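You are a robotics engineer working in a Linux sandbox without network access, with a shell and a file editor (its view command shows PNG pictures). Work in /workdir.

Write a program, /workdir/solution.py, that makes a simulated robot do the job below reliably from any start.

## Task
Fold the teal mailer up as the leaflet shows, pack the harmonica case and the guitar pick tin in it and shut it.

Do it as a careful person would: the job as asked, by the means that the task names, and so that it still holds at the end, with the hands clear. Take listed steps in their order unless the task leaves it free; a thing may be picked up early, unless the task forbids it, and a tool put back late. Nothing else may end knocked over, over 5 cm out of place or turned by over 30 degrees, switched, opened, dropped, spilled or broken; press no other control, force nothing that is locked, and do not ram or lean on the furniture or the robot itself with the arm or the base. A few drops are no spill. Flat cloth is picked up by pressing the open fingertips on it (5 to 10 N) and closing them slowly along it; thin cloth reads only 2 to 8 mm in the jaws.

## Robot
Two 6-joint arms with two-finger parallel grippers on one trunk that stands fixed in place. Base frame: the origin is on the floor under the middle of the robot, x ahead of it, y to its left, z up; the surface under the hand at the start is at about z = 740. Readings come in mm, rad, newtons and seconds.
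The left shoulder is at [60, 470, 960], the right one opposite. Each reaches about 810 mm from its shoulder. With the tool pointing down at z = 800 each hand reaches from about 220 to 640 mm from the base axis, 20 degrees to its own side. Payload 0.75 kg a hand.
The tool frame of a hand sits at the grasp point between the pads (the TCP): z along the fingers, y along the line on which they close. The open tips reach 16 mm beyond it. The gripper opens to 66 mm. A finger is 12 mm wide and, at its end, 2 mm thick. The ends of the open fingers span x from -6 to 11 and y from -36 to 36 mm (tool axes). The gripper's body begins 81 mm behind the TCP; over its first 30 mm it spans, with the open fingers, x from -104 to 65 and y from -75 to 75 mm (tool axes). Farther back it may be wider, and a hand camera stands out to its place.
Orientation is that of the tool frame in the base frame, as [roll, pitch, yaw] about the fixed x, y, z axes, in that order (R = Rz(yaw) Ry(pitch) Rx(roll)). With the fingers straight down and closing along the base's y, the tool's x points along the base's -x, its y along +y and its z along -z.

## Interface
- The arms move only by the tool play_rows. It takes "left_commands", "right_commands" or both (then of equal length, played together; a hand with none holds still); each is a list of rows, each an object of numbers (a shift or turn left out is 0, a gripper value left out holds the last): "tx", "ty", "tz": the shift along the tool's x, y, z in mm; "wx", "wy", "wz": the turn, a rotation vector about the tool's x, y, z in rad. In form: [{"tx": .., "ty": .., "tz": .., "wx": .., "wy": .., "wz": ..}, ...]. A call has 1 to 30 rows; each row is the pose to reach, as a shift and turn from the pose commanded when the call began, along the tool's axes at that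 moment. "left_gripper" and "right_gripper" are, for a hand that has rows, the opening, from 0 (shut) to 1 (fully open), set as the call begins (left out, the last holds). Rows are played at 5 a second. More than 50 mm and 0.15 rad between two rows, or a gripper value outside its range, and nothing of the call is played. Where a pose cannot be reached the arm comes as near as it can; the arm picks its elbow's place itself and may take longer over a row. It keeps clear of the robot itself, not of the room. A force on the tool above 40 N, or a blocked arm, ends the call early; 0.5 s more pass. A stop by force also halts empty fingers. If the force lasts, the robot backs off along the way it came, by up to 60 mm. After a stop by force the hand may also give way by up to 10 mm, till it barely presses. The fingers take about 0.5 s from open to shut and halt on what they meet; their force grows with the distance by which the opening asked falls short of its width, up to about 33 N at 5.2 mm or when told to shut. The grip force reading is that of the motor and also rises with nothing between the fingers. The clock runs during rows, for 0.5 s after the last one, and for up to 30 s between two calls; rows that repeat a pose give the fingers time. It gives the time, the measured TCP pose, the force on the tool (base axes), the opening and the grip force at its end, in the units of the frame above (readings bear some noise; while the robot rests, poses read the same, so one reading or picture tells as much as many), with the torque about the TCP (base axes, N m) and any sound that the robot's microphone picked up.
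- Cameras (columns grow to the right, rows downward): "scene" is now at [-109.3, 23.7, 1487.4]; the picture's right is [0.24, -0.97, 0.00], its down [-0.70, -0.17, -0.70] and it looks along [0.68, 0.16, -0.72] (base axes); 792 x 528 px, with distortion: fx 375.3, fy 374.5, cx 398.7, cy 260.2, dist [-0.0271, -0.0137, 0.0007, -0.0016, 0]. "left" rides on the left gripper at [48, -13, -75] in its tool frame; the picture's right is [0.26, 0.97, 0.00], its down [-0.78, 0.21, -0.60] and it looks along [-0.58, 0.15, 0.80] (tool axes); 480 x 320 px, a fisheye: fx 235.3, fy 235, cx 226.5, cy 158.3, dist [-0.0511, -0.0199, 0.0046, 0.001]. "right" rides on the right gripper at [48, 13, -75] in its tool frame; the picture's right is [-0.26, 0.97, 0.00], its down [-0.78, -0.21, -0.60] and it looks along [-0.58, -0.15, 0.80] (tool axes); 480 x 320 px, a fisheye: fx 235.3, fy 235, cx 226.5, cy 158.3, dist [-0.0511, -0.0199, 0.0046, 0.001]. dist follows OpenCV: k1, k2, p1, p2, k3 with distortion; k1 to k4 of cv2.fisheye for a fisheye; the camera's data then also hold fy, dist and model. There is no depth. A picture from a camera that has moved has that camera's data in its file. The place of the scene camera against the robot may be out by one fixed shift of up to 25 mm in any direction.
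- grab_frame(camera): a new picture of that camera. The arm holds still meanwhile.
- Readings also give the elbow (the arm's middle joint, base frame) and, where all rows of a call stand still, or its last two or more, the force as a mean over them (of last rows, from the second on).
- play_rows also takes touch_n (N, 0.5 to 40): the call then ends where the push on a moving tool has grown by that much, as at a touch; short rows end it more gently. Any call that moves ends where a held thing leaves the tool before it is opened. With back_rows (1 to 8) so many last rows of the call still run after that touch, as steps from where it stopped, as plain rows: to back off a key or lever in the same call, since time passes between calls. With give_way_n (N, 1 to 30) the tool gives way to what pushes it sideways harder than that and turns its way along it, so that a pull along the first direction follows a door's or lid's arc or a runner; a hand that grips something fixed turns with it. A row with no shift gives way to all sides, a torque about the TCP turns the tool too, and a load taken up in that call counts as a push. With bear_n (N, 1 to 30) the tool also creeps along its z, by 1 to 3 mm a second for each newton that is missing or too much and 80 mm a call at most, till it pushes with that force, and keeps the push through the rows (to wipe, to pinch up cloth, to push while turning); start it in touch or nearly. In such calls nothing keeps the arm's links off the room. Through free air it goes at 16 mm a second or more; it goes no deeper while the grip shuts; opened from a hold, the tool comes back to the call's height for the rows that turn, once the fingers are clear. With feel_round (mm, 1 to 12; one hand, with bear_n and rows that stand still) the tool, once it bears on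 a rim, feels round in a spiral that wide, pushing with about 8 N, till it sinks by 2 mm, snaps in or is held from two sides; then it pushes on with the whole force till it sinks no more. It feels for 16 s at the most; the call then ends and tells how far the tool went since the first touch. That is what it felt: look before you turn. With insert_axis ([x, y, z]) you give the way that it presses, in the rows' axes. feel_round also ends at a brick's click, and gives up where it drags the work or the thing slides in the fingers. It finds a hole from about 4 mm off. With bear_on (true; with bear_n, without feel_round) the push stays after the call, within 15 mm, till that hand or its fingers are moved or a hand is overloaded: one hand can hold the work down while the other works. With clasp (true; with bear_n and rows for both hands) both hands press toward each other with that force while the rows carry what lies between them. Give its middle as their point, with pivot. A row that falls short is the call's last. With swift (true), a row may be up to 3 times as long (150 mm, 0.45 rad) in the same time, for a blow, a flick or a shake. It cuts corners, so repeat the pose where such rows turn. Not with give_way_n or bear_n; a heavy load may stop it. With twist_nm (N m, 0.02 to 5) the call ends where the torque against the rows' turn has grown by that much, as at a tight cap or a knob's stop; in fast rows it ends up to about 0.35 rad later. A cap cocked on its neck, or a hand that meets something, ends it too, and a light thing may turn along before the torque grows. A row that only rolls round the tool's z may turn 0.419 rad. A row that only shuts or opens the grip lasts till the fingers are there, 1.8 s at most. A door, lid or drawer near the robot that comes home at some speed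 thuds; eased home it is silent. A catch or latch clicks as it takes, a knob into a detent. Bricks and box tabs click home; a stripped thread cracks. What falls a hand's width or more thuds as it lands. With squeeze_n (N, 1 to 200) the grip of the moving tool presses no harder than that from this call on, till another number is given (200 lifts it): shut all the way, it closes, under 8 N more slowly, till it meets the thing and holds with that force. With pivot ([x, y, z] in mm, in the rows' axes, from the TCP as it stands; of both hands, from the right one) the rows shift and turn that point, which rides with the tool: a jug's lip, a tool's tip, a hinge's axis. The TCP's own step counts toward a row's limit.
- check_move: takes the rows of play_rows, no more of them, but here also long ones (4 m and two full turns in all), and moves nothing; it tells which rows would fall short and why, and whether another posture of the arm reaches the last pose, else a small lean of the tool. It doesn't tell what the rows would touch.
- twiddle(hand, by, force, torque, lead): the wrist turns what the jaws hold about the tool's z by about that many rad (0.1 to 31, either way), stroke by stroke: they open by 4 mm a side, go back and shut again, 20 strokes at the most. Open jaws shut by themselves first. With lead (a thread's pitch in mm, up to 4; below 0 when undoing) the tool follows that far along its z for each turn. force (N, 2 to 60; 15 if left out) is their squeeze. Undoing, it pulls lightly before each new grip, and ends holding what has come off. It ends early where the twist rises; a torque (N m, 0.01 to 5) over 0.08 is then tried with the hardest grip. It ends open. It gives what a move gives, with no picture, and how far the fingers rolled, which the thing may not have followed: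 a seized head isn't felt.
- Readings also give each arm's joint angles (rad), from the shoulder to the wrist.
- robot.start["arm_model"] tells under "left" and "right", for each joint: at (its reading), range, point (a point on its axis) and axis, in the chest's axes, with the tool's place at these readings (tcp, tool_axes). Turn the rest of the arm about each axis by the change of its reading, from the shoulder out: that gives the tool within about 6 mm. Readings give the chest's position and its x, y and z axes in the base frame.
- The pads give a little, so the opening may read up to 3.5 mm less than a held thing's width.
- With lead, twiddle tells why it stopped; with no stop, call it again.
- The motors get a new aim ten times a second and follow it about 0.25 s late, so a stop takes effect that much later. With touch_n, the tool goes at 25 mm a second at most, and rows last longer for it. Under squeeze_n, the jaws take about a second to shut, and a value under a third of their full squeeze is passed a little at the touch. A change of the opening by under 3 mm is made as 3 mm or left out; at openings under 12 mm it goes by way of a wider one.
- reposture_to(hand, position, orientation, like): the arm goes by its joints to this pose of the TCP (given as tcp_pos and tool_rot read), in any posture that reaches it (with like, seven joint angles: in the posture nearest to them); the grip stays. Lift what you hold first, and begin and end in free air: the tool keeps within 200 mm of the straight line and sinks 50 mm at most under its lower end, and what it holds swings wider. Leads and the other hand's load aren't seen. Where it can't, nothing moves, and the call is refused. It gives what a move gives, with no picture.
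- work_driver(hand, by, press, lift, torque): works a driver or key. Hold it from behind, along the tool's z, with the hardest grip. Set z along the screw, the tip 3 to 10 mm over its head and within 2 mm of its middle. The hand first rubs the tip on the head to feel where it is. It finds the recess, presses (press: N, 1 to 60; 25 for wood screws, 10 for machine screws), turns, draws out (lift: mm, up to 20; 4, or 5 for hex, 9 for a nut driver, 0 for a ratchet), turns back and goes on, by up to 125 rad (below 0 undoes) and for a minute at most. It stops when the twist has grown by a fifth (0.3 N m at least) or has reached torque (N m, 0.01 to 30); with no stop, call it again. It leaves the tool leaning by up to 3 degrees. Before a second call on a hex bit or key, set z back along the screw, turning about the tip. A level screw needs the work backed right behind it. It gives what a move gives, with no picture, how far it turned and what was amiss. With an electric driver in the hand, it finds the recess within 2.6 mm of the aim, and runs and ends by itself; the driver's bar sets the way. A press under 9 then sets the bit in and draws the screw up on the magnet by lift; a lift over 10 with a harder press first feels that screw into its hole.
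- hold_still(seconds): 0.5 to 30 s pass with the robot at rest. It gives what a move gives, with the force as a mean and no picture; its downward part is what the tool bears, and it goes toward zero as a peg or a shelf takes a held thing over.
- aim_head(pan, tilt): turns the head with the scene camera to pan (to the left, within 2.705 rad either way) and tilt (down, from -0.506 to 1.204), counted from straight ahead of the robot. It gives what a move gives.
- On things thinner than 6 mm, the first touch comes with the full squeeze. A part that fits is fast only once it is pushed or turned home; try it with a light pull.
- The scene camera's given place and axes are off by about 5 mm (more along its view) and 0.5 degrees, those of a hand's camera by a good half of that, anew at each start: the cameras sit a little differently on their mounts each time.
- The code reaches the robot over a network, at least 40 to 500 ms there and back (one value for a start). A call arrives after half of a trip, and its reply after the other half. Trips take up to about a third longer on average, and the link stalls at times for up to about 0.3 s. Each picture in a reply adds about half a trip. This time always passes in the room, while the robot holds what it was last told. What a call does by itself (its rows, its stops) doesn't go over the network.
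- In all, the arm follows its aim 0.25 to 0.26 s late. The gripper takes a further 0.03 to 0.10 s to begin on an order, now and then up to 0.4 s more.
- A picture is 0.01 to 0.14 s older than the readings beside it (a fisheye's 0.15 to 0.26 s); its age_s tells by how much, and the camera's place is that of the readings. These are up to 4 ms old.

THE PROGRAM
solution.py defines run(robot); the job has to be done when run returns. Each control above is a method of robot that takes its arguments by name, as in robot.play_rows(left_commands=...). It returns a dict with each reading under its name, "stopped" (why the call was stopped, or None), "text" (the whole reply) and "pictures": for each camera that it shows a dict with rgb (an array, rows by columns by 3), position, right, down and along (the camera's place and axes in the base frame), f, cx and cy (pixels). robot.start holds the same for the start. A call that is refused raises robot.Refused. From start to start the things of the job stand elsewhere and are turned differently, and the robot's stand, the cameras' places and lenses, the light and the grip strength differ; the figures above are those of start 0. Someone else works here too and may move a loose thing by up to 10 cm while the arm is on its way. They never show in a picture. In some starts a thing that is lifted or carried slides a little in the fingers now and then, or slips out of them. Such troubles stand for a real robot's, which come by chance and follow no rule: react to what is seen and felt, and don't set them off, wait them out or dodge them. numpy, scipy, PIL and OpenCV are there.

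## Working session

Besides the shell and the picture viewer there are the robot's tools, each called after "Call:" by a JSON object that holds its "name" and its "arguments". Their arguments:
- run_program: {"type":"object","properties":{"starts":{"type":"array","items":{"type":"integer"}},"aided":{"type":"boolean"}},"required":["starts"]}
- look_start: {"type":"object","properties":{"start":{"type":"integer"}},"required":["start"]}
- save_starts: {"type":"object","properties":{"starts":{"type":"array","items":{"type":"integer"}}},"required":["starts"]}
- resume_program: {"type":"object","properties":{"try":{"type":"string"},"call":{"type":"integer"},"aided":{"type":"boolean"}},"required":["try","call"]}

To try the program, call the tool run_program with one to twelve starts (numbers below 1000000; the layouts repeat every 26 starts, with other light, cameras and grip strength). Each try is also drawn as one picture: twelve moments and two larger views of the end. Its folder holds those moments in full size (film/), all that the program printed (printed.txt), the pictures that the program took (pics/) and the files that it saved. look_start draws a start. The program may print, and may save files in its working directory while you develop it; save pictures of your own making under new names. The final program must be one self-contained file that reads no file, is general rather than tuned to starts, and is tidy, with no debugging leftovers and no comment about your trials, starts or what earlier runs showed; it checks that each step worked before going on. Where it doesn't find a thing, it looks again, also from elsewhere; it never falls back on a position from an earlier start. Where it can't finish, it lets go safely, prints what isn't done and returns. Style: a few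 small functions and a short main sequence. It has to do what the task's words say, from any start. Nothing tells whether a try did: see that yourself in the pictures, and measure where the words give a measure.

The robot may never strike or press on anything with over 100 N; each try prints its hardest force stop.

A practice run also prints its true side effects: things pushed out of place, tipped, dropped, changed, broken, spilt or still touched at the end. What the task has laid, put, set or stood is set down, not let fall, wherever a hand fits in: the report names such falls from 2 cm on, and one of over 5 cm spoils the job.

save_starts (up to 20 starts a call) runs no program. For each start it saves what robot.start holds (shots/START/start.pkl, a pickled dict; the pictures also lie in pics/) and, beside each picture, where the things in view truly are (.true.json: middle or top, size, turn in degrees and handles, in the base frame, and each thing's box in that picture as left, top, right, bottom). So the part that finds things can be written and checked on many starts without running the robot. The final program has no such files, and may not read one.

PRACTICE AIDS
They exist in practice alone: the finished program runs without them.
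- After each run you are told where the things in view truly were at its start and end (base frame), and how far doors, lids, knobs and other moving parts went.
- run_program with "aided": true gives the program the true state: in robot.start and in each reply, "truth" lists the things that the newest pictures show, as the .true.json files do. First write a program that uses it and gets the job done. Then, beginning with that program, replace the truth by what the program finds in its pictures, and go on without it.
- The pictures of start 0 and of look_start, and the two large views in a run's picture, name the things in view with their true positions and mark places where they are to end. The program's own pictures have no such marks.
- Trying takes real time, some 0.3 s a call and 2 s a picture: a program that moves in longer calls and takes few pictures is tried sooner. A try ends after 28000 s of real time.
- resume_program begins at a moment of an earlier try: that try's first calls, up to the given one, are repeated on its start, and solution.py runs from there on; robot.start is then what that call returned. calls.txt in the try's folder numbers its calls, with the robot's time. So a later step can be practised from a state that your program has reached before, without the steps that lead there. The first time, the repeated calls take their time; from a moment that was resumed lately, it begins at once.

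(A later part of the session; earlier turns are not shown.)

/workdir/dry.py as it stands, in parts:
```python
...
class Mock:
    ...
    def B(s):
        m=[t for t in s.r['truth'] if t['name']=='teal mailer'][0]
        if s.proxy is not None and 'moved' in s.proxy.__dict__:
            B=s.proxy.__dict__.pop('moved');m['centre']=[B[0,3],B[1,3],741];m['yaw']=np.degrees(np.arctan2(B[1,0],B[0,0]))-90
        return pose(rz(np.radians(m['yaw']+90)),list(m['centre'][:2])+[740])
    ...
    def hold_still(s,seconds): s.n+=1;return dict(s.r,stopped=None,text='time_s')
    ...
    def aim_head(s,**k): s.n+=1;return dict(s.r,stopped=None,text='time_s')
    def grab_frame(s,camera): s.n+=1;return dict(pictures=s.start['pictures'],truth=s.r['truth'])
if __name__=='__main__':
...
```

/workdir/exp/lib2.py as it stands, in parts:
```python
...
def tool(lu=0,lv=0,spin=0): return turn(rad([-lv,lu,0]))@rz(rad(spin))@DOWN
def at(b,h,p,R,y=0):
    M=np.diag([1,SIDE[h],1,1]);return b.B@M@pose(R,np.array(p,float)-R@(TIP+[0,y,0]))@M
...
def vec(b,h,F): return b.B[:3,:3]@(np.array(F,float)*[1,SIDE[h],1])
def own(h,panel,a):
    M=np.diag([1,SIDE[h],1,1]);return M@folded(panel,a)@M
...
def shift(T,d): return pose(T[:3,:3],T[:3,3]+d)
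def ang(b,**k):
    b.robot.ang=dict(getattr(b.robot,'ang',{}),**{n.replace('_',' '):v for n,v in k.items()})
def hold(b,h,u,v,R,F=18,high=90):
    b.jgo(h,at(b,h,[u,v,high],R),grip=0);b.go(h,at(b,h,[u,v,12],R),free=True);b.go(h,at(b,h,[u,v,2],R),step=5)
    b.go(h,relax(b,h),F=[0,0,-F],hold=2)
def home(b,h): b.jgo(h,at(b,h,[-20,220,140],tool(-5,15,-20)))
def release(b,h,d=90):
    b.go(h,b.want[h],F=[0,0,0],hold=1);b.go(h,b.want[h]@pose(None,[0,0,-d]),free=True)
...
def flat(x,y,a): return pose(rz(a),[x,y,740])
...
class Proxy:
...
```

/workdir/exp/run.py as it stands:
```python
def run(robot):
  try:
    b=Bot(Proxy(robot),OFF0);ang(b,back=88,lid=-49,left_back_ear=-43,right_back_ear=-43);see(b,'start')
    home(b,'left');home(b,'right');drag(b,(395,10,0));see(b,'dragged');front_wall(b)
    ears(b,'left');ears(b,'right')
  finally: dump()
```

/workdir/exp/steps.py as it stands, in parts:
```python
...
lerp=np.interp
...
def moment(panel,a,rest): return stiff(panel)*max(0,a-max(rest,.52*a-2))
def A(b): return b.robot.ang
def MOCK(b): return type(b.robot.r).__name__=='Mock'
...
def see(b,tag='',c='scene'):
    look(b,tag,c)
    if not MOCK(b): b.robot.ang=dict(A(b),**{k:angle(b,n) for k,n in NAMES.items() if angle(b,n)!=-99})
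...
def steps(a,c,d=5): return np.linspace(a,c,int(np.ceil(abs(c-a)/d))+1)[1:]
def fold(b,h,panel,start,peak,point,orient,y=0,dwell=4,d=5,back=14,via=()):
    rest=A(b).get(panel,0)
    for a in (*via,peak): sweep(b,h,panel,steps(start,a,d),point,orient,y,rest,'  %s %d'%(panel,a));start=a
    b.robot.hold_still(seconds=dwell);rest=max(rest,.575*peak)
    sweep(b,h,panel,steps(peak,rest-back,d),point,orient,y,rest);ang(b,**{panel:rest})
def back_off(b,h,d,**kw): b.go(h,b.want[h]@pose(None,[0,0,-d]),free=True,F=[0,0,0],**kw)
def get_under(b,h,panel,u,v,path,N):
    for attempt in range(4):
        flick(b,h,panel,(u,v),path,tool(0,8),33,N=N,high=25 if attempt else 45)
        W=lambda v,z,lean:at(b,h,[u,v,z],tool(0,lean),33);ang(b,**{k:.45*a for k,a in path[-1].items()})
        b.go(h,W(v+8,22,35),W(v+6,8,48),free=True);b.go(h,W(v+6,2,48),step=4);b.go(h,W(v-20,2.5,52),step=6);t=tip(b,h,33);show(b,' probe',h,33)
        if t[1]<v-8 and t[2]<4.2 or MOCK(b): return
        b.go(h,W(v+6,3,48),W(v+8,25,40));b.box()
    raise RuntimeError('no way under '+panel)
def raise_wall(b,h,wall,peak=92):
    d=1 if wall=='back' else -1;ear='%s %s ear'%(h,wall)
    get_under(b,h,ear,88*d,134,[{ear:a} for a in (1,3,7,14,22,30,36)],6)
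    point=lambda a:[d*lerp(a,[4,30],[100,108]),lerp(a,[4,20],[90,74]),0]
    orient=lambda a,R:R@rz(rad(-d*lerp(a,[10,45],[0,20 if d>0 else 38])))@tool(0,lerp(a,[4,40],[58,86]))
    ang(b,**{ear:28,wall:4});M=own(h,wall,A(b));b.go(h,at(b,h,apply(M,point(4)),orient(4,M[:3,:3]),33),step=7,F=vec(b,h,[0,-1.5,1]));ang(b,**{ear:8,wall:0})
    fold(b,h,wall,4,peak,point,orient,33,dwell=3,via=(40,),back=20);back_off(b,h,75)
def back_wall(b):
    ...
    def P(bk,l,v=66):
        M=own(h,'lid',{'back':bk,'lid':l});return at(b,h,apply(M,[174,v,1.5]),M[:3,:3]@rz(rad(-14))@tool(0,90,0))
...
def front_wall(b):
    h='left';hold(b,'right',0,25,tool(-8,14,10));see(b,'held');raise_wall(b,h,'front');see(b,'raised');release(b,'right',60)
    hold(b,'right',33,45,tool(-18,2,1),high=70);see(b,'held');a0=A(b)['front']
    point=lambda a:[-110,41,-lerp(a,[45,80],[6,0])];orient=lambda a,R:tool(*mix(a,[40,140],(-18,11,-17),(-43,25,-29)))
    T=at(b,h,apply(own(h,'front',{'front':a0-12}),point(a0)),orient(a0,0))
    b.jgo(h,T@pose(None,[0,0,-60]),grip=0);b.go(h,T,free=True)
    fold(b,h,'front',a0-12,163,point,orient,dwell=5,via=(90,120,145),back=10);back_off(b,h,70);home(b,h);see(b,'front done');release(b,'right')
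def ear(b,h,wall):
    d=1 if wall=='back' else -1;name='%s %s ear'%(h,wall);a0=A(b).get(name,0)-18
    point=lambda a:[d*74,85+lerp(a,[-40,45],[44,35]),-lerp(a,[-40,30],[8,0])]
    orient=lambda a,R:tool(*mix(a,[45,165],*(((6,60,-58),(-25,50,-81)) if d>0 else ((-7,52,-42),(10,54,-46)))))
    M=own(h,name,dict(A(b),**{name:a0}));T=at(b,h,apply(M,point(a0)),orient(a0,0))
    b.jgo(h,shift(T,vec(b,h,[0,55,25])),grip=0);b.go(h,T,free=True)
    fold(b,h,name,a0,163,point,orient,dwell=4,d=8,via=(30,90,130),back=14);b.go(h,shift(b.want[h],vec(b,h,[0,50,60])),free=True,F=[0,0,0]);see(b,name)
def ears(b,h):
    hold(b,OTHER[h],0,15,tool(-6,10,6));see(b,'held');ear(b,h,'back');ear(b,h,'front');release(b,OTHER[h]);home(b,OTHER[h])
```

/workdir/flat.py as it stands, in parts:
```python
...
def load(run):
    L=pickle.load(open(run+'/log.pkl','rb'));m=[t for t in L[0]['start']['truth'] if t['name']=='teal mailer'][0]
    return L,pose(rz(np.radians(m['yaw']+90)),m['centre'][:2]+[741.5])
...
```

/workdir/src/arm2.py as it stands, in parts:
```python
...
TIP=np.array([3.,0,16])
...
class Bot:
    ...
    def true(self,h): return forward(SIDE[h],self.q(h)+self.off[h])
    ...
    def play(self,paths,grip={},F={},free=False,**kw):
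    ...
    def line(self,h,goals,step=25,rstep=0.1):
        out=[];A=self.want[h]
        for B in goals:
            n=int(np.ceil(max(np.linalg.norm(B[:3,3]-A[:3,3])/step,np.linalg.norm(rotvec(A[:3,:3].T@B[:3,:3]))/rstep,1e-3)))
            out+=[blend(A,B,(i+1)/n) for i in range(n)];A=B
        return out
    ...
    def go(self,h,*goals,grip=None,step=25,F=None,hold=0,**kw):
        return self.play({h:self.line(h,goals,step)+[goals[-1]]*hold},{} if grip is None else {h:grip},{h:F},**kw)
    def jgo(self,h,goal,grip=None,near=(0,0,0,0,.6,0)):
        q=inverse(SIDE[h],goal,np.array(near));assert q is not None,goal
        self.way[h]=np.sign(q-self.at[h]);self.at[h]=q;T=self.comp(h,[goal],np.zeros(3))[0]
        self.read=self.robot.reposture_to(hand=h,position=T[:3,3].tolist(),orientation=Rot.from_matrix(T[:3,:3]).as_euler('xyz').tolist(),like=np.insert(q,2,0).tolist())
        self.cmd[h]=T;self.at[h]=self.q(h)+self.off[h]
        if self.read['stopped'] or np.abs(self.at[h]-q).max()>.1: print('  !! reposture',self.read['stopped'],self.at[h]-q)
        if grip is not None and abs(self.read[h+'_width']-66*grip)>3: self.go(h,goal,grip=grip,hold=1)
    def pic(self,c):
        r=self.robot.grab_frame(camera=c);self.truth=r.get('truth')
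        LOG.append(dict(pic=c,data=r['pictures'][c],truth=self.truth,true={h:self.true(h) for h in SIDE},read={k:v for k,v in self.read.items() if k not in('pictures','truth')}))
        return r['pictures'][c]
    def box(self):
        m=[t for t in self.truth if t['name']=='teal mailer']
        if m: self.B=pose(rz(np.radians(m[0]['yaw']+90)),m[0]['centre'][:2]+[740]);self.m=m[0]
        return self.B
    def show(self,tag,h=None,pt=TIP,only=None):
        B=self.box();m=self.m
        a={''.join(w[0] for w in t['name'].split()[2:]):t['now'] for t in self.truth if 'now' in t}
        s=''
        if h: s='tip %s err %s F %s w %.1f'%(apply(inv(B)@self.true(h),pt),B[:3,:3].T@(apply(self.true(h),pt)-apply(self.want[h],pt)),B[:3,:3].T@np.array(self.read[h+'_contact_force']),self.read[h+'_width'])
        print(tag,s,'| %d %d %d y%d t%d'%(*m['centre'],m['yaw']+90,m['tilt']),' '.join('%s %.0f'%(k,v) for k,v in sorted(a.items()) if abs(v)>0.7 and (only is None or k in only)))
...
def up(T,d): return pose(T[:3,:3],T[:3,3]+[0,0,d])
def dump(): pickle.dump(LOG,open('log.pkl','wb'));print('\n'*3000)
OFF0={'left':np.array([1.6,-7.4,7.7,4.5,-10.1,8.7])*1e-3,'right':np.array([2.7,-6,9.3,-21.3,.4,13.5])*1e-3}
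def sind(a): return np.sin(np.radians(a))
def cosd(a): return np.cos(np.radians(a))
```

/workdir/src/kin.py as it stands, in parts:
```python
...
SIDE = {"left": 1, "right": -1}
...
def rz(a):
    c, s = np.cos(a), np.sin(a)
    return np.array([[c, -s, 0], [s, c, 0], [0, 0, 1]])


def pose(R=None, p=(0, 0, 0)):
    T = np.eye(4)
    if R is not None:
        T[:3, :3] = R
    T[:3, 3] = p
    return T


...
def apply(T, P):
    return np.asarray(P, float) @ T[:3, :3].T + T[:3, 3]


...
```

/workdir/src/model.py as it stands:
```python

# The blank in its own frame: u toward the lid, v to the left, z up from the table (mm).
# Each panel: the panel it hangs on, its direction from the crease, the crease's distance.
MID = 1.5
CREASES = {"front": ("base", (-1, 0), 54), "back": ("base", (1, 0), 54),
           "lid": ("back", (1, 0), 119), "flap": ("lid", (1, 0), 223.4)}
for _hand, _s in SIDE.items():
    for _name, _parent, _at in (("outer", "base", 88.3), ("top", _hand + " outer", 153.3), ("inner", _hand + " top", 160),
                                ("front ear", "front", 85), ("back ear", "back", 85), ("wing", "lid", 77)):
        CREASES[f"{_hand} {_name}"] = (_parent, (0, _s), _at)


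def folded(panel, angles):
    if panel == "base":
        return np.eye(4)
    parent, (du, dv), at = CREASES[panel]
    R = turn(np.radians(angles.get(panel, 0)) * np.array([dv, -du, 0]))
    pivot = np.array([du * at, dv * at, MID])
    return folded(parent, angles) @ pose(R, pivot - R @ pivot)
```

View /workdir/v/a.png

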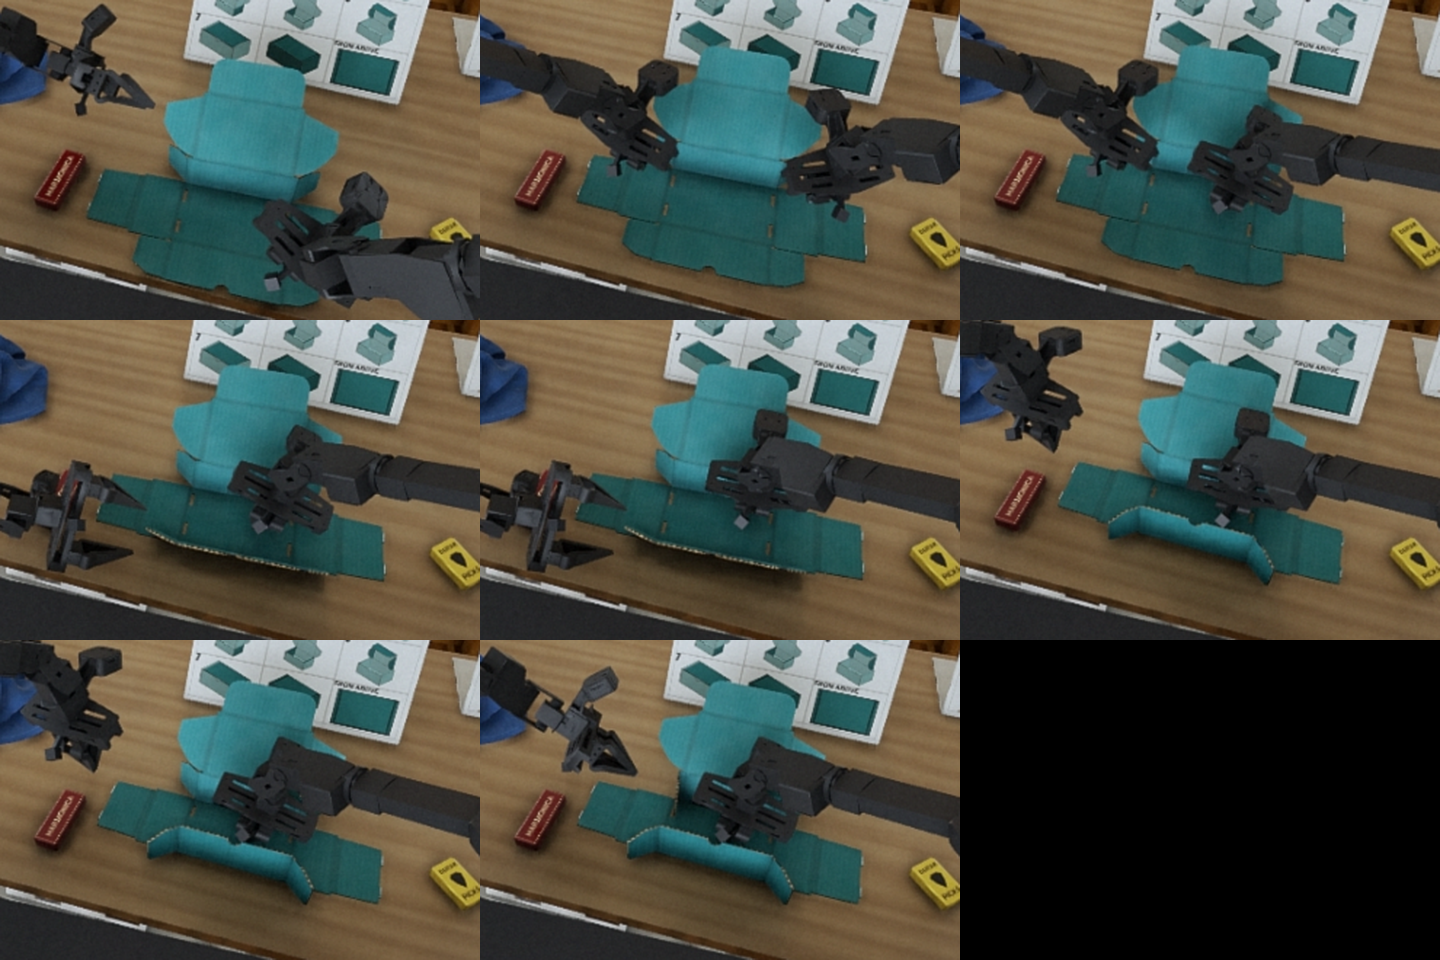

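```bash
cd /workdir
python3 - <<'E'
s=open('exp/steps.py').read()
s=s.replace("fold(b,h,wall,4,peak,point,orient,33,dwell=3,via=(40,),back=20);back_off(b,h,75)","fold(b,h,wall,4,peak,point,orient,33,dwell=3,via=(40,),back=20);back_off(b,h,75)")
s=s.replace("see(b,'raised');release(b,'right',60)","home(b,h);see(b,'raised');release(b,'right',60)")
s=s.replace("b.jgo(h,shift(T,vec(b,h,[0,55,25])),grip=0);b.go(h,T,free=True)","b.jgo(h,shift(T,vec(b,h,[0,55,60])),grip=0);b.go(h,shift(T,vec(b,h,[0,25,10])),T,free=True)")
s=s.replace("free=True,F=[0,0,0]);see(b,name)","free=True,F=[0,0,0]);home(b,h);see(b,name)")
s=s.replace("fold(b,h,name,a0,163,point","fold(b,h,name,a0,158,point")
s+='''def raise_side(b,h):
    o,t,i=[h+' '+n for n in('outer','top','inner')];hold(b,OTHER[h],0,10,tool(-6,10,6));see(b,'held')
    get_under(b,h,i,0,224,[{t:a/2,i:a/2} for a in (1,3,7,14,22,30,36)],5)
    S=lambda a:{o:a,t:.45*a,i:.4*a};As=steps(2,90,4);P=[];F=[]
    for a in As:
        M=own(h,i,S(a));P.append(at(b,h,apply(M,[0,195,0]),tool(0,lerp(a,[0,15,90],[52,60,70])),33));F.append(vec(b,h,M[:3,2]*moment(o,a,0)/80))
    ang(b,**S(90));b.play({h:P},F={h:F});see(b,'side up');show(b,'',h,33);b.robot.hold_still(seconds=3)
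    ang(b,**{k:.5*v for k,v in S(90).items()});b.play({h:P[::-1][:15]},F={h:[0,0,0]});back_off(b,h,70);home(b,h);release(b,OTHER[h]);home(b,OTHER[h]);see(b,'side raised')
def both(b,f,grip=None,F=(0,0,0),step=12,hold=0,**kw):
    b.play({h:b.line(h,f(h),step)+f(h)[-1:]*hold for h in SIDE},{} if grip is None else {h:grip/66 for h in SIDE},{h:vec(b,h,F) for h in SIDE},**kw)
def sides(b):
    def G(h,v,z,lean,w): return at(b,h,[0,v,z],tool(0,lean),w/2)
    def state(o,f): ang(b,**{h+' '+n:a for h in SIDE for n,a in(('outer',o),('top',f/2),('inner',f/2))})
    def rep(t): see(b,t);[show(b,'',h,b.read[h+'_width']/2) for h in SIDE]
    for h in SIDE: b.jgo(h,G(h,165,70,65,55),55/66)
    both(b,lambda h:[G(h,140,48,65,55)],free=True);state(90,45)
    both(b,lambda h:[G(h,91,48,60,55)],F=(0,-4,0));rep('upright');state(90,100)
    both(b,lambda h:[G(h,91,48,15,55)],F=(0,-3,-4));rep('over');state(90,125)
    both(b,lambda h:[G(h,91,36,15,55)],F=(0,-3,-4),step=6);state(90,145)
    both(b,lambda h:[G(h,91,36,10,30)],30,F=(0,-3,-4),step=4);rep('half');state(90,160)
    both(b,lambda h:[G(h,91,20,8,30)],F=(0,-3,-3),step=6);rep('down');state(90,180)
    both(b,lambda h:[G(h,89,20,4,10)],0,F=(0,-2,-2),step=4,hold=5,squeeze_n=30);rep('shut')
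    both(b,lambda h:[b.want[h]],30,hold=3);both(b,lambda h:[up(b.want[h],80)],step=25,free=True)
    for h in SIDE: home(b,h)
    see(b,'sides done')
'''
open('exp/steps.py','w').write(s)
open('exp/run.py','w').write('''def run(robot):
  try:
    b=Bot(Proxy(robot),OFF0);ang(b,back=84,front=95,lid=-47,left_back_ear=-43,right_back_ear=-43,left_front_ear=-43,right_front_ear=-43)
    if MOCK(b): b.robot.moved=flat(400,10,0)
    b.box();home(b,'left');home(b,'right');see(b,'start')
    ears(b,'left');ears(b,'right');raise_side(b,'left');raise_side(b,'right');sides(b)
  finally: dump()
''')
s=open('dry.py').read()
s=s.replace("def grab_frame(s,camera): s.n+=1;","def grab_frame(s,camera): s.n+=1;s.B();")
open('dry.py','w').write(s)
E
time ./dr exp/run.py; grep -n "" runs/030_start0/calls.txt | sed -n 92,104p
```

```text
REP l table: 14-15(5.26)
REP l rail/l front ear: 18-20(1)
REP l limit5: 18-18(0.1)
REP r rail/r front ear: 48-50(2)
REP hands: 59-61(32.51) 83-86(25.12) 109-112(29.21) 126-137(28.52)
REP r rail/l inner: 83-86(-1)
REP l rail/r inner: 109-112(-1)
REP marks start:5 held:11 left_back_ear:23 left_front_ear:34 held:42 right_back_ear:53 right_front_ear:64 held:72 side_up:84 side_raised:92 held:98 side_up:110 side_raised:118 upright:125 over:127 half:130 down:132 shut:134 sides_done:139
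ok 139 calls 1203 rows
92:92 153.8 s play_rows
93:93 159.6 s hold_still
94:94 163.6 s play_rows
95:95 164.9 s play_rows
96:96 167.1 s reposture_to
97:97 167.4 s grab_frame
98:98 168.7 s play_rows
99:99 170.3 s play_rows
100:100 171.7 s reposture_to
101:101 173.3 s play_rows
102:102 174.6 s play_rows
103:103 175.9 s play_rows
104:104 176.2 s grab_frame
real	0m39.074s
user	0m37.104s
sys	0m0.187s
```

```bash
cd /workdir && sed -i "s/for n in('outer','top','inner')\];hold(b,OTHER\[h\],0,10,tool(-6,10,6))/for n in('outer','top','inner')];hold(b,OTHER[h],0,30,tool(-6,16,6))/" exp/steps.py && ./mk src/kin.py src/model.py src/arm2.py exp/lib2.py exp/steps.py exp/run.py && sed -i "s/print('\\\\n'\*3000)/print('\\\\n'*1500)/" src/arm2.py
```

```text
(no output)
```

Call:
{"name": "resume_program", "arguments": {"try": "030_start0", "call": 99, "aided": true}}

```text
start 0: the program crashed; ended at 368 s after 111 calls; force stops 1, the hardest at 40 N; side effects: parcel is still touched; picture: runs/031_start0/film.png
truly, at the start (base frame, mm): teal mailer middle [358.0, 16.0, 741.0], turned -89.0 degrees; harmonica case middle [367.0, 301.0, 751.0], turned -97.0 degrees; teal mailer inside top [362.0, 16.0, 743.0], turned -89.0 degrees; guitar pick tin middle [395.0, -320.0, 749.0], turned -50.0 degrees; teal mailer right inner wall middle [362.0, -176.0, 741.0], turned to 0.0 degrees (shut 90.0, open 0.0); teal mailer right wall top middle [361.0, -141.0, 741.0], turned to 0.0 degrees (shut 90.0, open 0.0); teal mailer left wall top middle [355.0, 173.0, 741.0], turned to 0.0 degrees (shut 90.0, open 0.0); teal mailer left outer wall middle [356.0, 137.0, 741.0], turned to -0.0 degrees (shut 90.0, open 0.0); teal mailer left front ear middle [271.0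, 123.0, 741.0], turned to -0.0 degrees (shut 90.0, open 0.0); teal mailer left inner wall middle [354.0, 208.0, 741.0], turned to 0.0 degrees (shut 90.0, open 0.0); teal mailer right outer wall middle [361.0, -105.0, 741.0], turned to -0.0 degrees (shut 90.0, open 0.0); teal mailer right back ear middle [445.0, -91.0, 741.0], turned to 0.0 degrees (shut 90.0, open 0.0); teal mailer left back ear middle [441.0, 127.0, 741.0], turned to 0.0 degrees (shut 90.0, open 0.0); teal mailer right front ear middle [275.0, -94.0, 741.0], turned to -0.0 degrees (shut 90.0, open 0.0); teal mailer front wall middle [272.0, 14.0, 741.0], turned to 0.0 degrees (shut 90.0, open 0.0); teal mailer back wall middle [445.0, 18.0, 741.0], turned to -0.0 degrees (shut 90.0, open 0.0)
truly, at the end (base frame, mm): teal mailer middle [413.0, 11.0, 741.0], turned -97.0 degrees; harmonica case middle [366.0, 300.0, 751.0], turned -97.0 degrees; teal mailer inside top [417.0, 10.0, 743.0], turned -97.0 degrees; guitar pick tin middle [395.0, -320.0, 749.0], turned -50.0 degrees; teal mailer left inner wall middle [436.0, 201.0, 742.0], turned to 0.3 degrees (shut 90.0, open 0.0); teal mailer right back ear middle [447.0, -76.0, 779.0], turned to 97.0 degrees (shut 90.0, open 0.0); teal mailer back wall middle [479.0, 3.0, 772.0], turned to 67.5 degrees (shut 90.0, open 0.0); teal mailer right front ear middle [352.0, -63.0, 780.0], turned to 101.7 degrees (shut 90.0, open 0.0); teal mailer front wall middle [342.0, 19.0, 768.0], turned to 55.7 degrees (shut 90.0, open 0.0); teal mailer left wall top middle [432.0, 166.0, 742.0], turned to 0.1 degrees (shut 90.0, open 0.0); teal mailer right outer wall middle [399.0, -109.0, 742.0], turned to 0.1 degrees (shut 90.0, open 0.0); teal mailer left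 outer wall middle [428.0, 131.0, 742.0], turned to 0.2 degrees (shut 90.0, open 0.0); teal mailer left back ear middle [467.0, 87.0, 779.0], turned to 96.0 degrees (shut 90.0, open 0.0); teal mailer left front ear middle [371.0, 96.0, 780.0], turned to 101.5 degrees (shut 90.0, open 0.0); teal mailer right wall top middle [395.0, -145.0, 742.0], turned to 0.2 degrees (shut 90.0, open 0.0); teal mailer lid middle [540.0, -5.0, 820.0], turned to -46.6 degrees (shut 90.0, open 0.0)
truly, parts that move: teal mailer right inner wall turns from 90 (shut) to 0 (open) degrees: 0 at the start, 0 to 0 on the way, -0 at the end; teal mailer right wall top turns from 90 (shut) to 0 (open) degrees: 0 at the start, 0 to 0.2 on the way, 0.2 at the end; teal mailer left wall top turns from 90 (shut) to 0 (open) degrees: 0 at the start, -0.5 to 14.4 on the way, 0.1 at the end; teal mailer left outer wall turns from 90 (shut) to 0 (open) degrees: -0 at the start, -0 to 3.6 on the way, 0.2 at the end; teal mailer left front ear turns from 90 (shut) to 0 (open) degrees: -0 at the start, -56 to 172 on the way, 101.5 at the end; teal mailer left inner wall turns from 90 (shut) to 0 (open) degrees: 0 at the start, -0.3 to 14.1 on the way, 0.3 at the end; teal mailer right outer wall turns from 90 (shut) to 0 (open) degrees: -0 at the start, -0 to 0.5 on the way, 0.1 at the end; teal mailer right back ear turns from 90 (shut) to 0 (open) degrees: 0 at the start, -45.7 to 166.6 on the way, 97 at the end




























































































































































































































































































































































































































































































































































































































































































































































































































































































































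


















































































































































































































































































































































































































































































































































































































































































































































































































































































Traceback (most recent call last):
  File "solution.py", line 388, in run
    ears(b,'left');ears(b,'right');raise_side(b,'left');raise_side(b,'right');sides(b)
                                   ~~~~~~~~~~^^^^^^^^^^
  File "solution.py", line 360, in raise_side
    get_under(b,h,i,0,224,[{t:a/2,i:a/2} for a in (1,3,7,14,22,30,36)],5)
    ~~~~~~~~~^^^^^^^^^^^^^^^^^^^^^^^^^^^^^^^^^^^^^^^^^^^^^^^^^^^^^^^^^^^^
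  File "solution.py", line 321, in get_under
    raise RuntimeError('no way under '+panel)
RuntimeError: no way under left inner
```

```bash
cd /workdir && ./last | cut -c1-220
```

```text
/workdir/runs/031_start0
start  | 411 11 741 y-6 t0 lbe -43 lfe -27 llw -1 lwt 1 rbe -43 rfe -27
held  | 412 12 741 y-6 t0 bw 84 fw 89 l -47 lbe -43 lfe -27 lwt 1 rbe -43 rfe -27
  left back ear 30 tip [ 35.5 114.7  21.8] err [-3.7 -2.8 -1.4] F [ 5.6 -1.5 -3.7] w 0.0 | 412 12 741 y-6 t0 bw 81 fw 89 l -47 lbe 40 lfe -27 llw -1 lwt 1 rbe -43 rfe -27
  left back ear 90 tip [12.1 75.8 24. ] err [ -9.2 -10.7  -1. ] F [ 4.  -0.4 -3.3] w 0.0 | 412 12 741 y-6 t0 bw 82 fw 89 l -47 lbe 107 lfe -27 llw -1 lwt 1 rbe -43 rfe -27
  left back ear 130 tip [25.  57.7 24.3] err [-3.5 -5.9  0. ] F [ 3.  -1.2 -3. ] w 0.0 | 412 12 741 y-6 t0 bw 81 fw 89 l -47 lbe 136 lfe -27 llw -1 lwt 1 rbe -43 rfe -27
  left back ear 158 tip [47.5 56.8 25.2] err [5.9 3.7 2.2] F [-3.8  1.8  2.6] w 0.0 | 412 12 741 y-6 t0 bw 81 fw 89 l -47 lbe 165 lfe -27 llw -1 lwt 1 rbe -43 rfe -27
left back ear  | 412 12 741 y-6 t0 bw 81 fw 89 l -47 lbe 96 lfe -27 lwt 1 rbe -43 rfe -27
  left front ear 30 tip [-39.6 117.2  21.7] err [-2.4 -0.2 -0. ] F [-3.6  2.   1.4] w 0.0 | 412 12 741 y-6 t0 bw 81 fw 89 l -47 lbe 96 lfe 34 lwt 1 rbe -43 rfe -27
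  left front ear 90 tip [-25.3  80.3  21.1] err [-6.1 -6.2 -0.9] F [-2.5  2.6  2.1] w 0.0 | 412 12 741 y-6 t0 bw 81 fw 86 l -47 lbe 96 lfe 106 llw -1 lwt 1 rbe -43 rfe -27
  left front ear 130 tip [-41.4  50.5  19.8] err [-14.9 -13.2  -2.1] F [-2.3  1.4  1.8] w 0.0 | 412 12 741 y-6 t0 bw 81 fw 80 l -47 lbe 96 lfe 166 lwt 1 rbe -43 rfe -27
  left front ear 158 tip [-45.8  47.9  20.4] err [-6.1 -5.2 -1.3] F [4.7 1.4 0.7] w 0.0 | 412 12 741 y-6 t0 bw 81 fw 77 l -47 lbe 96 lfe 172 lwt 1 rbe -43 rfe -27
left front ear  | 412 12 741 y-6 t0 bw 81 fw 77 l -47 lbe 96 lfe 102 lwt 1 rbe -43 rfe -26
held  | 412 12 741 y-6 t0 bw 81 fw 77 l -47 lbe 96 lfe 102 llw -1 lwt 1 rbe -43 rfe -26
  right back ear 30 tip [  37.1 -115.6   22.4] err [-3.2  1.8 -1.5] F [ 3.6  1.6 -4.4] w 0.0 | 412 12 741 y-6 t0 bw 81 fw 77 l -47 lbe 96 lfe 102 rbe 43 rfe -26
  right back ear 90 tip [ 12.8 -79.6  27.1] err [-9.7  6.9  0.5] F [ 2.8  1.2 -3.2] w 0.0 | 412 12 741 y-6 t0 bw 82 fw 77 l -47 lbe 96 lfe 102 rbe 107 rfe -26
  right back ear 130 tip [ 29.8 -62.2  26.7] err [0.2 1.5 1.2] F [-1.7 -2.2  2.5] w 0.0 | 412 12 741 y-6 t0 bw 75 fw 77 l -47 lbe 96 lfe 102 rbe 137 rfe -26
  right back ear 158 tip [ 52.4 -58.6  24.7] err [ 9.7 -5.5  1.2] F [-3.2 -2.7  1.6] w 0.0 | 412 12 741 y-6 t0 bw 67 fw 77 l -47 lbe 96 lfe 102 rbe 166 rfe -26
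right back ear  | 412 12 741 y-6 t0 bw 67 fw 77 l -47 lbe 96 lfe 102 llw -1 lwt 1 rbe 97 rfe -26
  right front ear 30 tip [ -41.9 -117.3   24.5] err [ 0.   0.1 -0.3] F [-2.8 -2.1  1.1] w 0.0 | 412 12 741 y-6 t0 bw 67 fw 90 l -47 lbe 96 lfe 102 lwt 1 rbe 97 rfe 33
  right front ear 90 tip [-25.5 -83.4  29.7] err [-1.   3.1  0.8] F [-0.7 -4.1  1.8] w 0.0 | 412 12 741 y-6 t0 bw 67 fw 84 l -47 lbe 96 lfe 102 lwt 1 rbe 97 rfe 106
  right front ear 130 tip [-47.5 -55.4  27.2] err [-16.    8.2  -0. ] F [-0.4 -2.1  1.5] w 0.0 | 412 12 741 y-6 t0 bw 67 fw 72 l -47 lbe 96 lfe 102 lwt 1 rbe 97 rfe 171
  right front ear 158 tip [-63.2 -43.3  24. ] err [-18.8   9.8  -0.3] F [ 0.8 -3.   5.5] w 0.0 | 412 12 741 y-6 t0 bw 67 fw 35 l -47 lbe 96 lfe 102 lwt 1 rbe 97 rfe 172
right front ear  | 412 12 741 y-6 t0 bw 67 fw 56 l -47 lbe 96 lfe 102 llw -1 lwt 1 rbe 97 rfe 102
held  | 413 12 741 y-6 t0 bw 67 fw 56 l -47 lbe 96 lfe 102 rbe 97 rfe 102
flick e [-2.3 -1.2  0.8] tip [ -2.9 212.6  38.7] err [-0.7  2.5 -2.1] F [ 0.1  4.8 -2.4] w 65.9 | 413 13 741 y-6 t0 bw 67 fw 56 l -47 lbe 96 lfe 102 liw 14 low 3 lwt 14 rbe 97 rfe 102
 probe tip [  9.1 222.4   2.8] err [ 9.1 18.4  0.3] F [-4.   9.2  5.3] w 65.9 | 413 12 741 y-6 t0 bw 67 fw 56 l -47 lbe 96 lfe 102 rbe 97 rfe 102
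flick e [-0.8 -1.1  0.8] tip [ -1.4 214.3  37.7] err [-0.5  3.  -3.1] F [ 1.4  5.2 -0.9] w 65.9 | 413 12 741 y-6 t0 bw 67 fw 56 l -47 lbe 96 lfe 102 liw 14 low 3 lwt 14 rbe 97 rfe 102
 probe tip [  4.7 221.9   2.9] err [ 4.7 17.9  0.4] F [-8.6 11.5  9.6] w 65.9 | 413 12 741 y-6 t0 bw 68 fw 56 l -47 lbe 96 lfe 102 rbe 97 rfe 102
flick e [-2.2 -2.   0.8] tip [ -2.6 213.6  37.5] err [-0.4  3.3 -3.3] F [ 0.5  5.5 -1.6] w 65.9 | 413 12 741 y-6 t0 bw 68 fw 56 l -47 lbe 96 lfe 102 liw 13 low 3 lwt 14 rbe 97 rfe 102
 probe tip [  8.7 221.6   2.8] err [ 8.7 17.6  0.3] F [-3.2 10.4  6.2] w 65.9 | 413 12 741 y-6 t0 bw 68 fw 56 l -47 lbe 96 lfe 102 rbe 97 rfe 102
flick e [-2.1 -1.8  0.9] tip [ -2.4 213.5  39.6] err [-0.4  2.9 -1.3] F [ 1.2  5.7 -1.3] w 65.9 | 413 12 741 y-6 t0 bw 68 fw 56 l -47 lbe 96 lfe 102 liw 13 low 4 lwt 14 rbe 97 rfe 102
 probe tip [  0.8 221.7   2.9] err [ 4.4 16.7  0.4] F [-7.5 11.4  9.2] w 65.9 | 413 11 741 y-7 t0 bw 68 fw 56 l -47 lbe 96 lfe 102 rbe 97 rfe 102
Traceback (most recent call last):
  File "solution.py", line 388, in run
    ears(b,'left');ears(b,'right');raise_side(b,'left');raise_side(b,'right');sides(b)
                                   ~~~~~~~~~~^^^^^^^^^^
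  File "solution.py", line 360, in raise_side
    get_under(b,h,i,0,224,[{t:a/2,i:a/2} for a in (1,3,7,14,22,30,36)],5)
    ~~~~~~~~~^^^^^^^^^^^^^^^^^^^^^^^^^^^^^^^^^^^^^^^^^^^^^^^^^^^^^^^^^^^^
  File "solution.py", line 321, in get_under
    raise RuntimeError('no way under '+panel)
RuntimeError: no way under left inner
```

```bash
cd /workdir
python3 - <<'E'
s=open('exp/steps.py').read()
i=s.index('def ear(b,h,wall):');j=s.index('def raise_side')
s=s[:i]+'''def crimp(b,h,name,u,pitch,ff=.5,let_go=True):
    parent,_,vh=CREASES[name];d=np.sign(u);M=own(h,parent,A(b));R=M[:3,:3]@rz(rad(-d*pitch))@tool(0,90,90-90*d);a0=A(b).get(name,0)
    G=lambda v,z,w=50:at(b,h,apply(M,[u,vh+v,1.5+z]),R,-d*w/2);low=48*sind(a0)-14
    force=lambda a:vec(b,h,M[:3,:3]@[0,-sind(a),cosd(a)])*ff*moment(name,a,a0)/40
    b.jgo(h,G(85,low,0),0);b.go(h,G(24,low,0),free=True);show(b,' behind',h)
    ang(b,**{name:45});b.go(h,G(30,0,0),G(26,26,0),F=force(45),step=10);show(b,' 45',h)
    b.go(h,G(26,26),grip=50/66,step=7);ang(b,**{name:90});b.go(h,G(14,35),G(0,38),F=force(90),step=7);show(b,' 90',h,-d*25)
    ang(b,**{name:135});b.go(h,G(-18,36),G(-30,32),F=force(135),step=7);show(b,' 135',h,-d*25)
    ang(b,**{name:172});b.go(h,G(-30,4.5,6),grip=0,step=2.5,F=[0,0,0],squeeze_n=30,hold=20);show(b,' shut',h)
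    if not let_go: return
    ang(b,**{name:100});b.go(h,G(-30,12,20),grip=20/66,step=3,hold=1);b.go(h,G(70,12,20),step=15,free=True);home(b,h);see(b,name)
def ears(b,h):
    hold(b,OTHER[h],0,15,tool(-6,10,6));see(b,'held')
    for wall,d in(('back',1),('front',-1)): crimp(b,h,'%s %s ear'%(h,wall),82*d,28)
    release(b,OTHER[h]);home(b,OTHER[h])
'''+s[j:]
s=s.replace("[{t:a/2,i:a/2} for a in (1,3,7,14,22,30,36)]","[{t:a/2,i:a/2} for a in (1,3,7,14,22,30,38,46,54,62,68)]")
s=s.replace("fold(b,h,'front',a0-12,163,point","fold(b,h,'front',a0-12,156,point")
open('exp/steps.py','w').write(s)
E
time ./dr exp/run.py; head -50 runs/031_start0/calls.txt | tail -8; grep -n "40 N\|stop" runs/031_start0/calls.txt | head
```

```text
REP l rail/l wing: 18-20(-1)
REP r rail/r wing: 50-52(-1)
REP l rail/l inner: 99-120(-1)
REP hands: 130-141(28.5)
REP marks start:5 held:11 left_back_ear:23 left_front_ear:35 held:44 right_back_ear:55 right_front_ear:67 held:76 side_up:88 side_raised:96 held:102 side_up:114 side_raised:122 upright:129 over:131 half:134 down:136 shut:138 sides_done:143
ok 143 calls 1315 rows
43 75.5 s reposture_to
44 76.5 s reposture_to
45 76.8 s grab_frame
46 79.3 s reposture_to
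47 82.1 s reposture_to
48 83.5 s reposture_to
49 84.8 s play_rows
50 86.2 s reposture_to
real	0m43.168s
user	0m42.079s
sys	0m0.184s
```

```bash
cd /workdir && python3 - <<'E'
s=open('exp/steps.py').read()
s=s.replace("hold(b,OTHER[h],0,30,tool(-6,16,6))","hold(b,OTHER[h],0,15,tool(-6,10,6))")
s=s.replace("S=lambda a:{o:a,t:.45*a,i:.4*a}","S=lambda a:{o:a,t:12+.1*a,i:12}").replace("apply(M,[0,195,0]),tool(0,lerp(a,[0,15,90],[52,60,70]))","apply(M,[0,lerp(a,[2,30],[195,168]),0]),tool(0,lerp(a,[0,15,90],[52,60,70]))")
s=s.replace("ang(b,**{k:.5*v for k,v in S(90).items()})","ang(b,**{o:50,t:12,i:12})")
s=s.replace("82*d,28)","80*d,24)")
open('exp/steps.py','w').write(s)
E
./mk src/kin.py src/model.py src/arm2.py exp/lib2.py exp/steps.py exp/run.py; grep -n "" runs/031_start0/calls.txt | sed -n 99,106p
```

```text
99:99 169.8 s play_rows
100:100 170.9 s reposture_to
101:101 171.9 s reposture_to
102:102 173.2 s reposture_to
103:103 175.0 s reposture_to
104:104 175.3 s grab_frame
105:105 177.4 s reposture_to
106:106 179.0 s play_rows
```

Call:
{"name": "resume_program", "arguments": {"try": "030_start0", "call": 99, "aided": true}}

```text
start 0: the program crashed; ended at 219 s after 28 calls; force stops 1, the hardest at 40 N; side effects: parcel is still touched; parcel left front ear is still touched; harmonica is still touched; picture: runs/032_start0/film.png
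truly, at the start (base frame, mm): teal mailer middle [358.0, 16.0, 741.0], turned -89.0 degrees; harmonica case middle [367.0, 301.0, 751.0], turned -97.0 degrees; teal mailer inside top [362.0, 16.0, 743.0], turned -89.0 degrees; guitar pick tin middle [395.0, -320.0, 749.0], turned -50.0 degrees; teal mailer right inner wall middle [362.0, -176.0, 741.0], turned to 0.0 degrees (shut 90.0, open 0.0); teal mailer right wall top middle [361.0, -141.0, 741.0], turned to 0.0 degrees (shut 90.0, open 0.0); teal mailer left wall top middle [355.0, 173.0, 741.0], turned to 0.0 degrees (shut 90.0, open 0.0); teal mailer left outer wall middle [356.0, 137.0, 741.0], turned to -0.0 degrees (shut 90.0, open 0.0); teal mailer left front ear middle [271.0, 123.0, 741.0], turned to -0.0 degrees (shut 90.0, open 0.0); teal mailer left inner wall middle [354.0, 208.0, 741.0], turned to 0.0 degrees (shut 90.0, open 0.0); teal mailer right outer wall middle [361.0, -105.0, 741.0], turned to -0.0 degrees (shut 90.0, open 0.0); teal mailer right back ear middle [445.0, -91.0, 741.0], turned to 0.0 degrees (shut 90.0, open 0.0); teal mailer left back ear middle [441.0, 127.0, 741.0], turned to 0.0 degrees (shut 90.0, open 0.0); teal mailer right front ear middle [275.0, -94.0, 741.0], turned to -0.0 degrees (shut 90.0, open 0.0); teal mailer front wall middle [272.0, 14.0, 741.0], turned to 0.0 degrees (shut 90.0, open 0.0); teal mailer back wall middle [445.0, 18.0, 741.0], turned to -0.0 degrees (shut 90.0, open 0.0)
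truly, at the end (base frame, mm): teal mailer middle [425.0, 1.0, 742.0], turned -108.0 degrees; harmonica case middle [370.0, 217.0, 751.0], turned -103.0 degrees; teal mailer inside top [428.0, 0.0, 744.0], turned -108.0 degrees; guitar pick tin middle [395.0, -320.0, 749.0], turned -50.0 degrees; teal mailer left front ear middle [420.0, 117.0, 772.0], turned to 4.2 degrees (shut 90.0, open 0.0); teal mailer front wall middle [384.0, 14.0, 772.0], turned to 111.4 degrees (shut 90.0, open 0.0); teal mailer back wall middle [480.0, -17.0, 775.0], turned to 81.7 degrees (shut 90.0, open 0.0); teal mailer left outer wall middle [462.0, 116.0, 742.0], turned to -1.6 degrees (shut 90.0, open 0.0); teal mailer left back ear middle [483.0, 66.0, 777.0], turned to 100.2 degrees (shut 90.0, open 0.0); teal mailer left wall top middle [473.0, 150.0, 742.0], turned to 1.2 degrees (shut 90.0, open 0.0); teal mailer right front ear middle [341.0, -84.0, 774.0], turned to -26.6 degrees (shut 90.0, open 0.0); teal mailer right outer wall middle [387.0, -114.0, 742.0], turned to 0.6 degrees (shut 90.0, open 0.0); teal mailer right back ear middle [464.0, -120.0, 770.0], turned to -43.3 degrees (shut 90.0, open 0.0); teal mailer left inner wall middle [484.0, 184.0, 742.0], turned to 0.0 degrees (shut 90.0, open 0.0); teal mailer lid middle [522.0, -32.0, 841.0], turned to -40.8 degrees (shut 90.0, open 0.0); teal mailer right wall top middle [376.0, -148.0, 742.0], turned to 0.2 degrees (shut 90.0, open 0.0)
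truly, parts that move: teal mailer right inner wall turns from 90 (shut) to 0 (open) degrees: 0 at the start, 0 to 0 on the way, -0 at the end; teal mailer right wall top turns from 90 (shut) to 0 (open) degrees: 0 at the start, 0 to 0.2 on the way, 0.2 at the end; teal mailer left wall top turns from 90 (shut) to 0 (open) degrees: 0 at the start, 0 to 1.7 on the way, 1.2 at the end; teal mailer left outer wall turns from 90 (shut) to 0 (open) degrees: -0 at the start, -2.1 to 0.3 on the way, -1.6 at the end; teal mailer left front ear turns from 90 (shut) to 0 (open) degrees: -0 at the start, -26.6 to 10.1 on the way, 4.2 at the end; teal mailer left inner wall turns from 90 (shut) to 0 (open) degrees: 0 at the start, 0 to 0 on the way, 0 at the end; teal mailer right outer wall turns from 90 (shut) to 0 (open) degrees: -0 at the start, -0 to 0.6 on the way, 0.6 at the end; teal mailer right back ear turns from 90 (shut) to 0 (open) degrees: 0 at the start, -43.4 to 0 on the way, -43.3 at the end

















































































































































































































































































































































































































































































































































































































































































































































































































































































































































































































































































































































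Traceback (most recent call last):
  File "solution.py", line 394, in run
    ears(b,'left');ears(b,'right');raise_side(b,'left');raise_side(b,'right');sides(b)
    ~~~~^^^^^^^^^^
  File "solution.py", line 362, in ears
    for wall,d in(('back',1),('front',-1)): crimp(b,h,'%s %s ear'%(h,wall),80*d,24)
                                            ~~~~~^^^^^^^^^^^^^^^^^^^^^^^^^^^^^^^^^^
  File "solution.py", line 356, in crimp
    ang(b,**{name:135});b.go(h,G(-18,36),G(-30,32),F=force(135),step=7);show(b,' 135',h,-d*25)
                        ~~~~^^^^^^^^^^^^^^^^^^^^^^^^^^^^^^^^^^^^^^^^^^^
  File "solution.py", line 202, in go
    return self.play({h:self.line(h,goals,step)+[goals[-1]]*hold},{} if grip is None else {h:grip},{h:F},**kw)
           ~~~~~~~~~^^^^^^^^^^^^^^^^^^^^^^^^^^^^^^^^^^^^^^^^^^^^^^^^^^^^^^^^^^^^^^^^^^^^^^^^^^^^^^^^^^^^^^^^^^
  File "solution.py", line 176, in play
    if r['stopped']: raise RuntimeError(r['stopped'])
                     ^^^^^^^^^^^^^^^^^^^^^^^^^^^^^^^^
RuntimeError: stopped in row 4 (left hand): the force on the tool passed its limit at 40 N (the readings are from after the stop); the commanded pose is now the measured one
```

```bash
cd /workdir && ./last | cut -c1-200 | grep -v "^  File\|^    "
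```

```text
/workdir/runs/032_start0
start  | 411 11 741 y-6 t0 lbe -43 lfe -27 llw -1 lwt 1 rbe -43 rfe -27
held  | 412 12 741 y-6 t0 bw 84 fw 89 l -47 lbe -43 lfe -27 lwt 1 rfe -27
 behind tip [100.4 107.9  20.4] err [-3.1 -1.1 -2. ] F [-4.   0.8  2.7] w 0.0 | 412 12 741 y-6 t0 bw 84 fw 89 l -47 lbe -44 lfe -27 llw -1 lwt 1 rfe -27
 45 tip [ 37.4 115.6  29. ] err [ 6.5  4.6 -1.1] F [ 8.1 -0.8  0. ] w 0.0 | 412 12 741 y-6 t0 bw 95 fw 89 l -47 lbe 30 lfe -27 llw -1 lwt 1 rfe -27
 90 tip [22.8 80.6 28.9] err [-3.6 -2.5 -2.5] F [-4.4  3.3  3.3] w 49.9 | 409 13 741 y-3 t0 bw 84 fw 89 l -46 lbe 103 lfe -27 llw -1 lwt 1 rfe -27
 135 tip [30.7 53.4 29.9] err [-0.1  0.6 -0.8] F [-3.2  2.4  2.5] w 49.9 | 409 13 741 y-3 t0 bw 81 fw 89 l -46 lbe 142 lfe -27 llw -1 lwt 1 rfe -27
 shut tip [54.7 50.1 26.6] err [-5.4 -2.1 -0.9] F [-6.1  2.8  5.7] w 6.6 | 409 13 741 y-4 t0 bw 83 fw 89 l -39 lbe 172 lfe -27 llw 5 lwt 1 rfe -27
left back ear  | 409 13 741 y-4 t0 bw 81 fw 89 l -40 lbe 100 lfe -27 lwt 1 rfe -27
 behind tip [-77.8 113.1  41. ] err [13.1  4.2 14.1] F [-4.8  7.4 28. ] w 0.0 | 410 13 741 y-4 t0 bw 81 fw 97 l -40 lbe 100 lfe -24 lwt 1 rfe -27
 45 tip [-58.4 102.8  39.6] err [ 0.2 -5.9 11.7] F [-13.6   4.   28.8] w 0.0 | 419 6 741 y-14 t0 bw 81 fw 96 l -41 lbe 100 lfe -1 rfe -27
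 90 tip [-43.7  87.8  40.5] err [ 6.5  3.9 12.4] F [-11.5   8.2  26. ] w 49.9 | 422 4 742 y-17 t1 bw 82 fw 111 l -41 lbe 100 lfe 10 low -2 lwt 2 rfe -27
Traceback (most recent call last):
RuntimeError: stopped in row 4 (left hand): the force on the tool passed its limit at 40 N (the readings are from after the stop); the commanded pose is now the measured one
```

```bash
cd /workdir
cat >> exp/steps.py <<'E'
ITEM={'left':('harmonica case',40,22),'right':('guitar pick tin',46,18)}
def pick(b,h):
    name,w,high=ITEM[h];b.pic('scene');t=[t for t in b.truth if t['name']==name][0];yaw=(t['yaw']+(90 if t['size'][0]<t['size'][1] else 0)+90+40*SIDE[h])%180-90-40*SIDE[h]
    R=rz(rad(yaw))@DOWN;T=pose(R,np.r_[t['centre'][:2],744]-R@TIP)
    b.jgo(h,up(T,90),1);b.go(h,up(T,30),free=True);b.go(h,T,step=10,free=True);b.go(h,T,grip=0,hold=6,squeeze_n=15);print(name,t,b.read[h+'_width']);b.go(h,up(T,110),free=True)
def park(b,h,x,y):
    pick(b,h);R=rz(rad(-20*SIDE[h]))@DOWN;T=pose(R,np.array([x,y,745])-R@TIP)
    b.jgo(h,up(T,90));b.go(h,up(T,15),free=True);b.go(h,T,step=5);b.go(h,T,grip=1,hold=3);b.go(h,up(T,110),free=True);home(b,h)
E
python3 - <<'E'
s=open('/workdir/exp/run.py').read()
s=s.replace("    ears(b,'left')","    park(b,'left',330,420);park(b,'right',330,-420);ears(b,'left')")
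open('/workdir/exp/run.py','w').write(s)
import json
print([t for t in json.load(open('/workdir/shots/0/pics/000_scene.true.json'))['things'] if 'mailer' not in t['name']])
E
./mk src/kin.py src/model.py src/arm2.py exp/lib2.py exp/steps.py exp/run.py
```

```text
[{'name': 'harmonica case', 'centre': [367.0, 301.0, 751.0], 'size': [40.0, 108.0, 22.0], 'yaw': -97.0, 'tilt': 0, 'foot_top_z': [740.0, 762.0], 'box': [313, 293, 350, 335]}, {'name': 'guitar pick tin', 'centre': [395.0, -320.0, 749.0], 'size': [46.0, 72.0, 18.0], 'yaw': -50.0, 'tilt': 0, 'foot_top_z': [740.0, 758.0], 'box': [585, 340, 625, 376]}]
```

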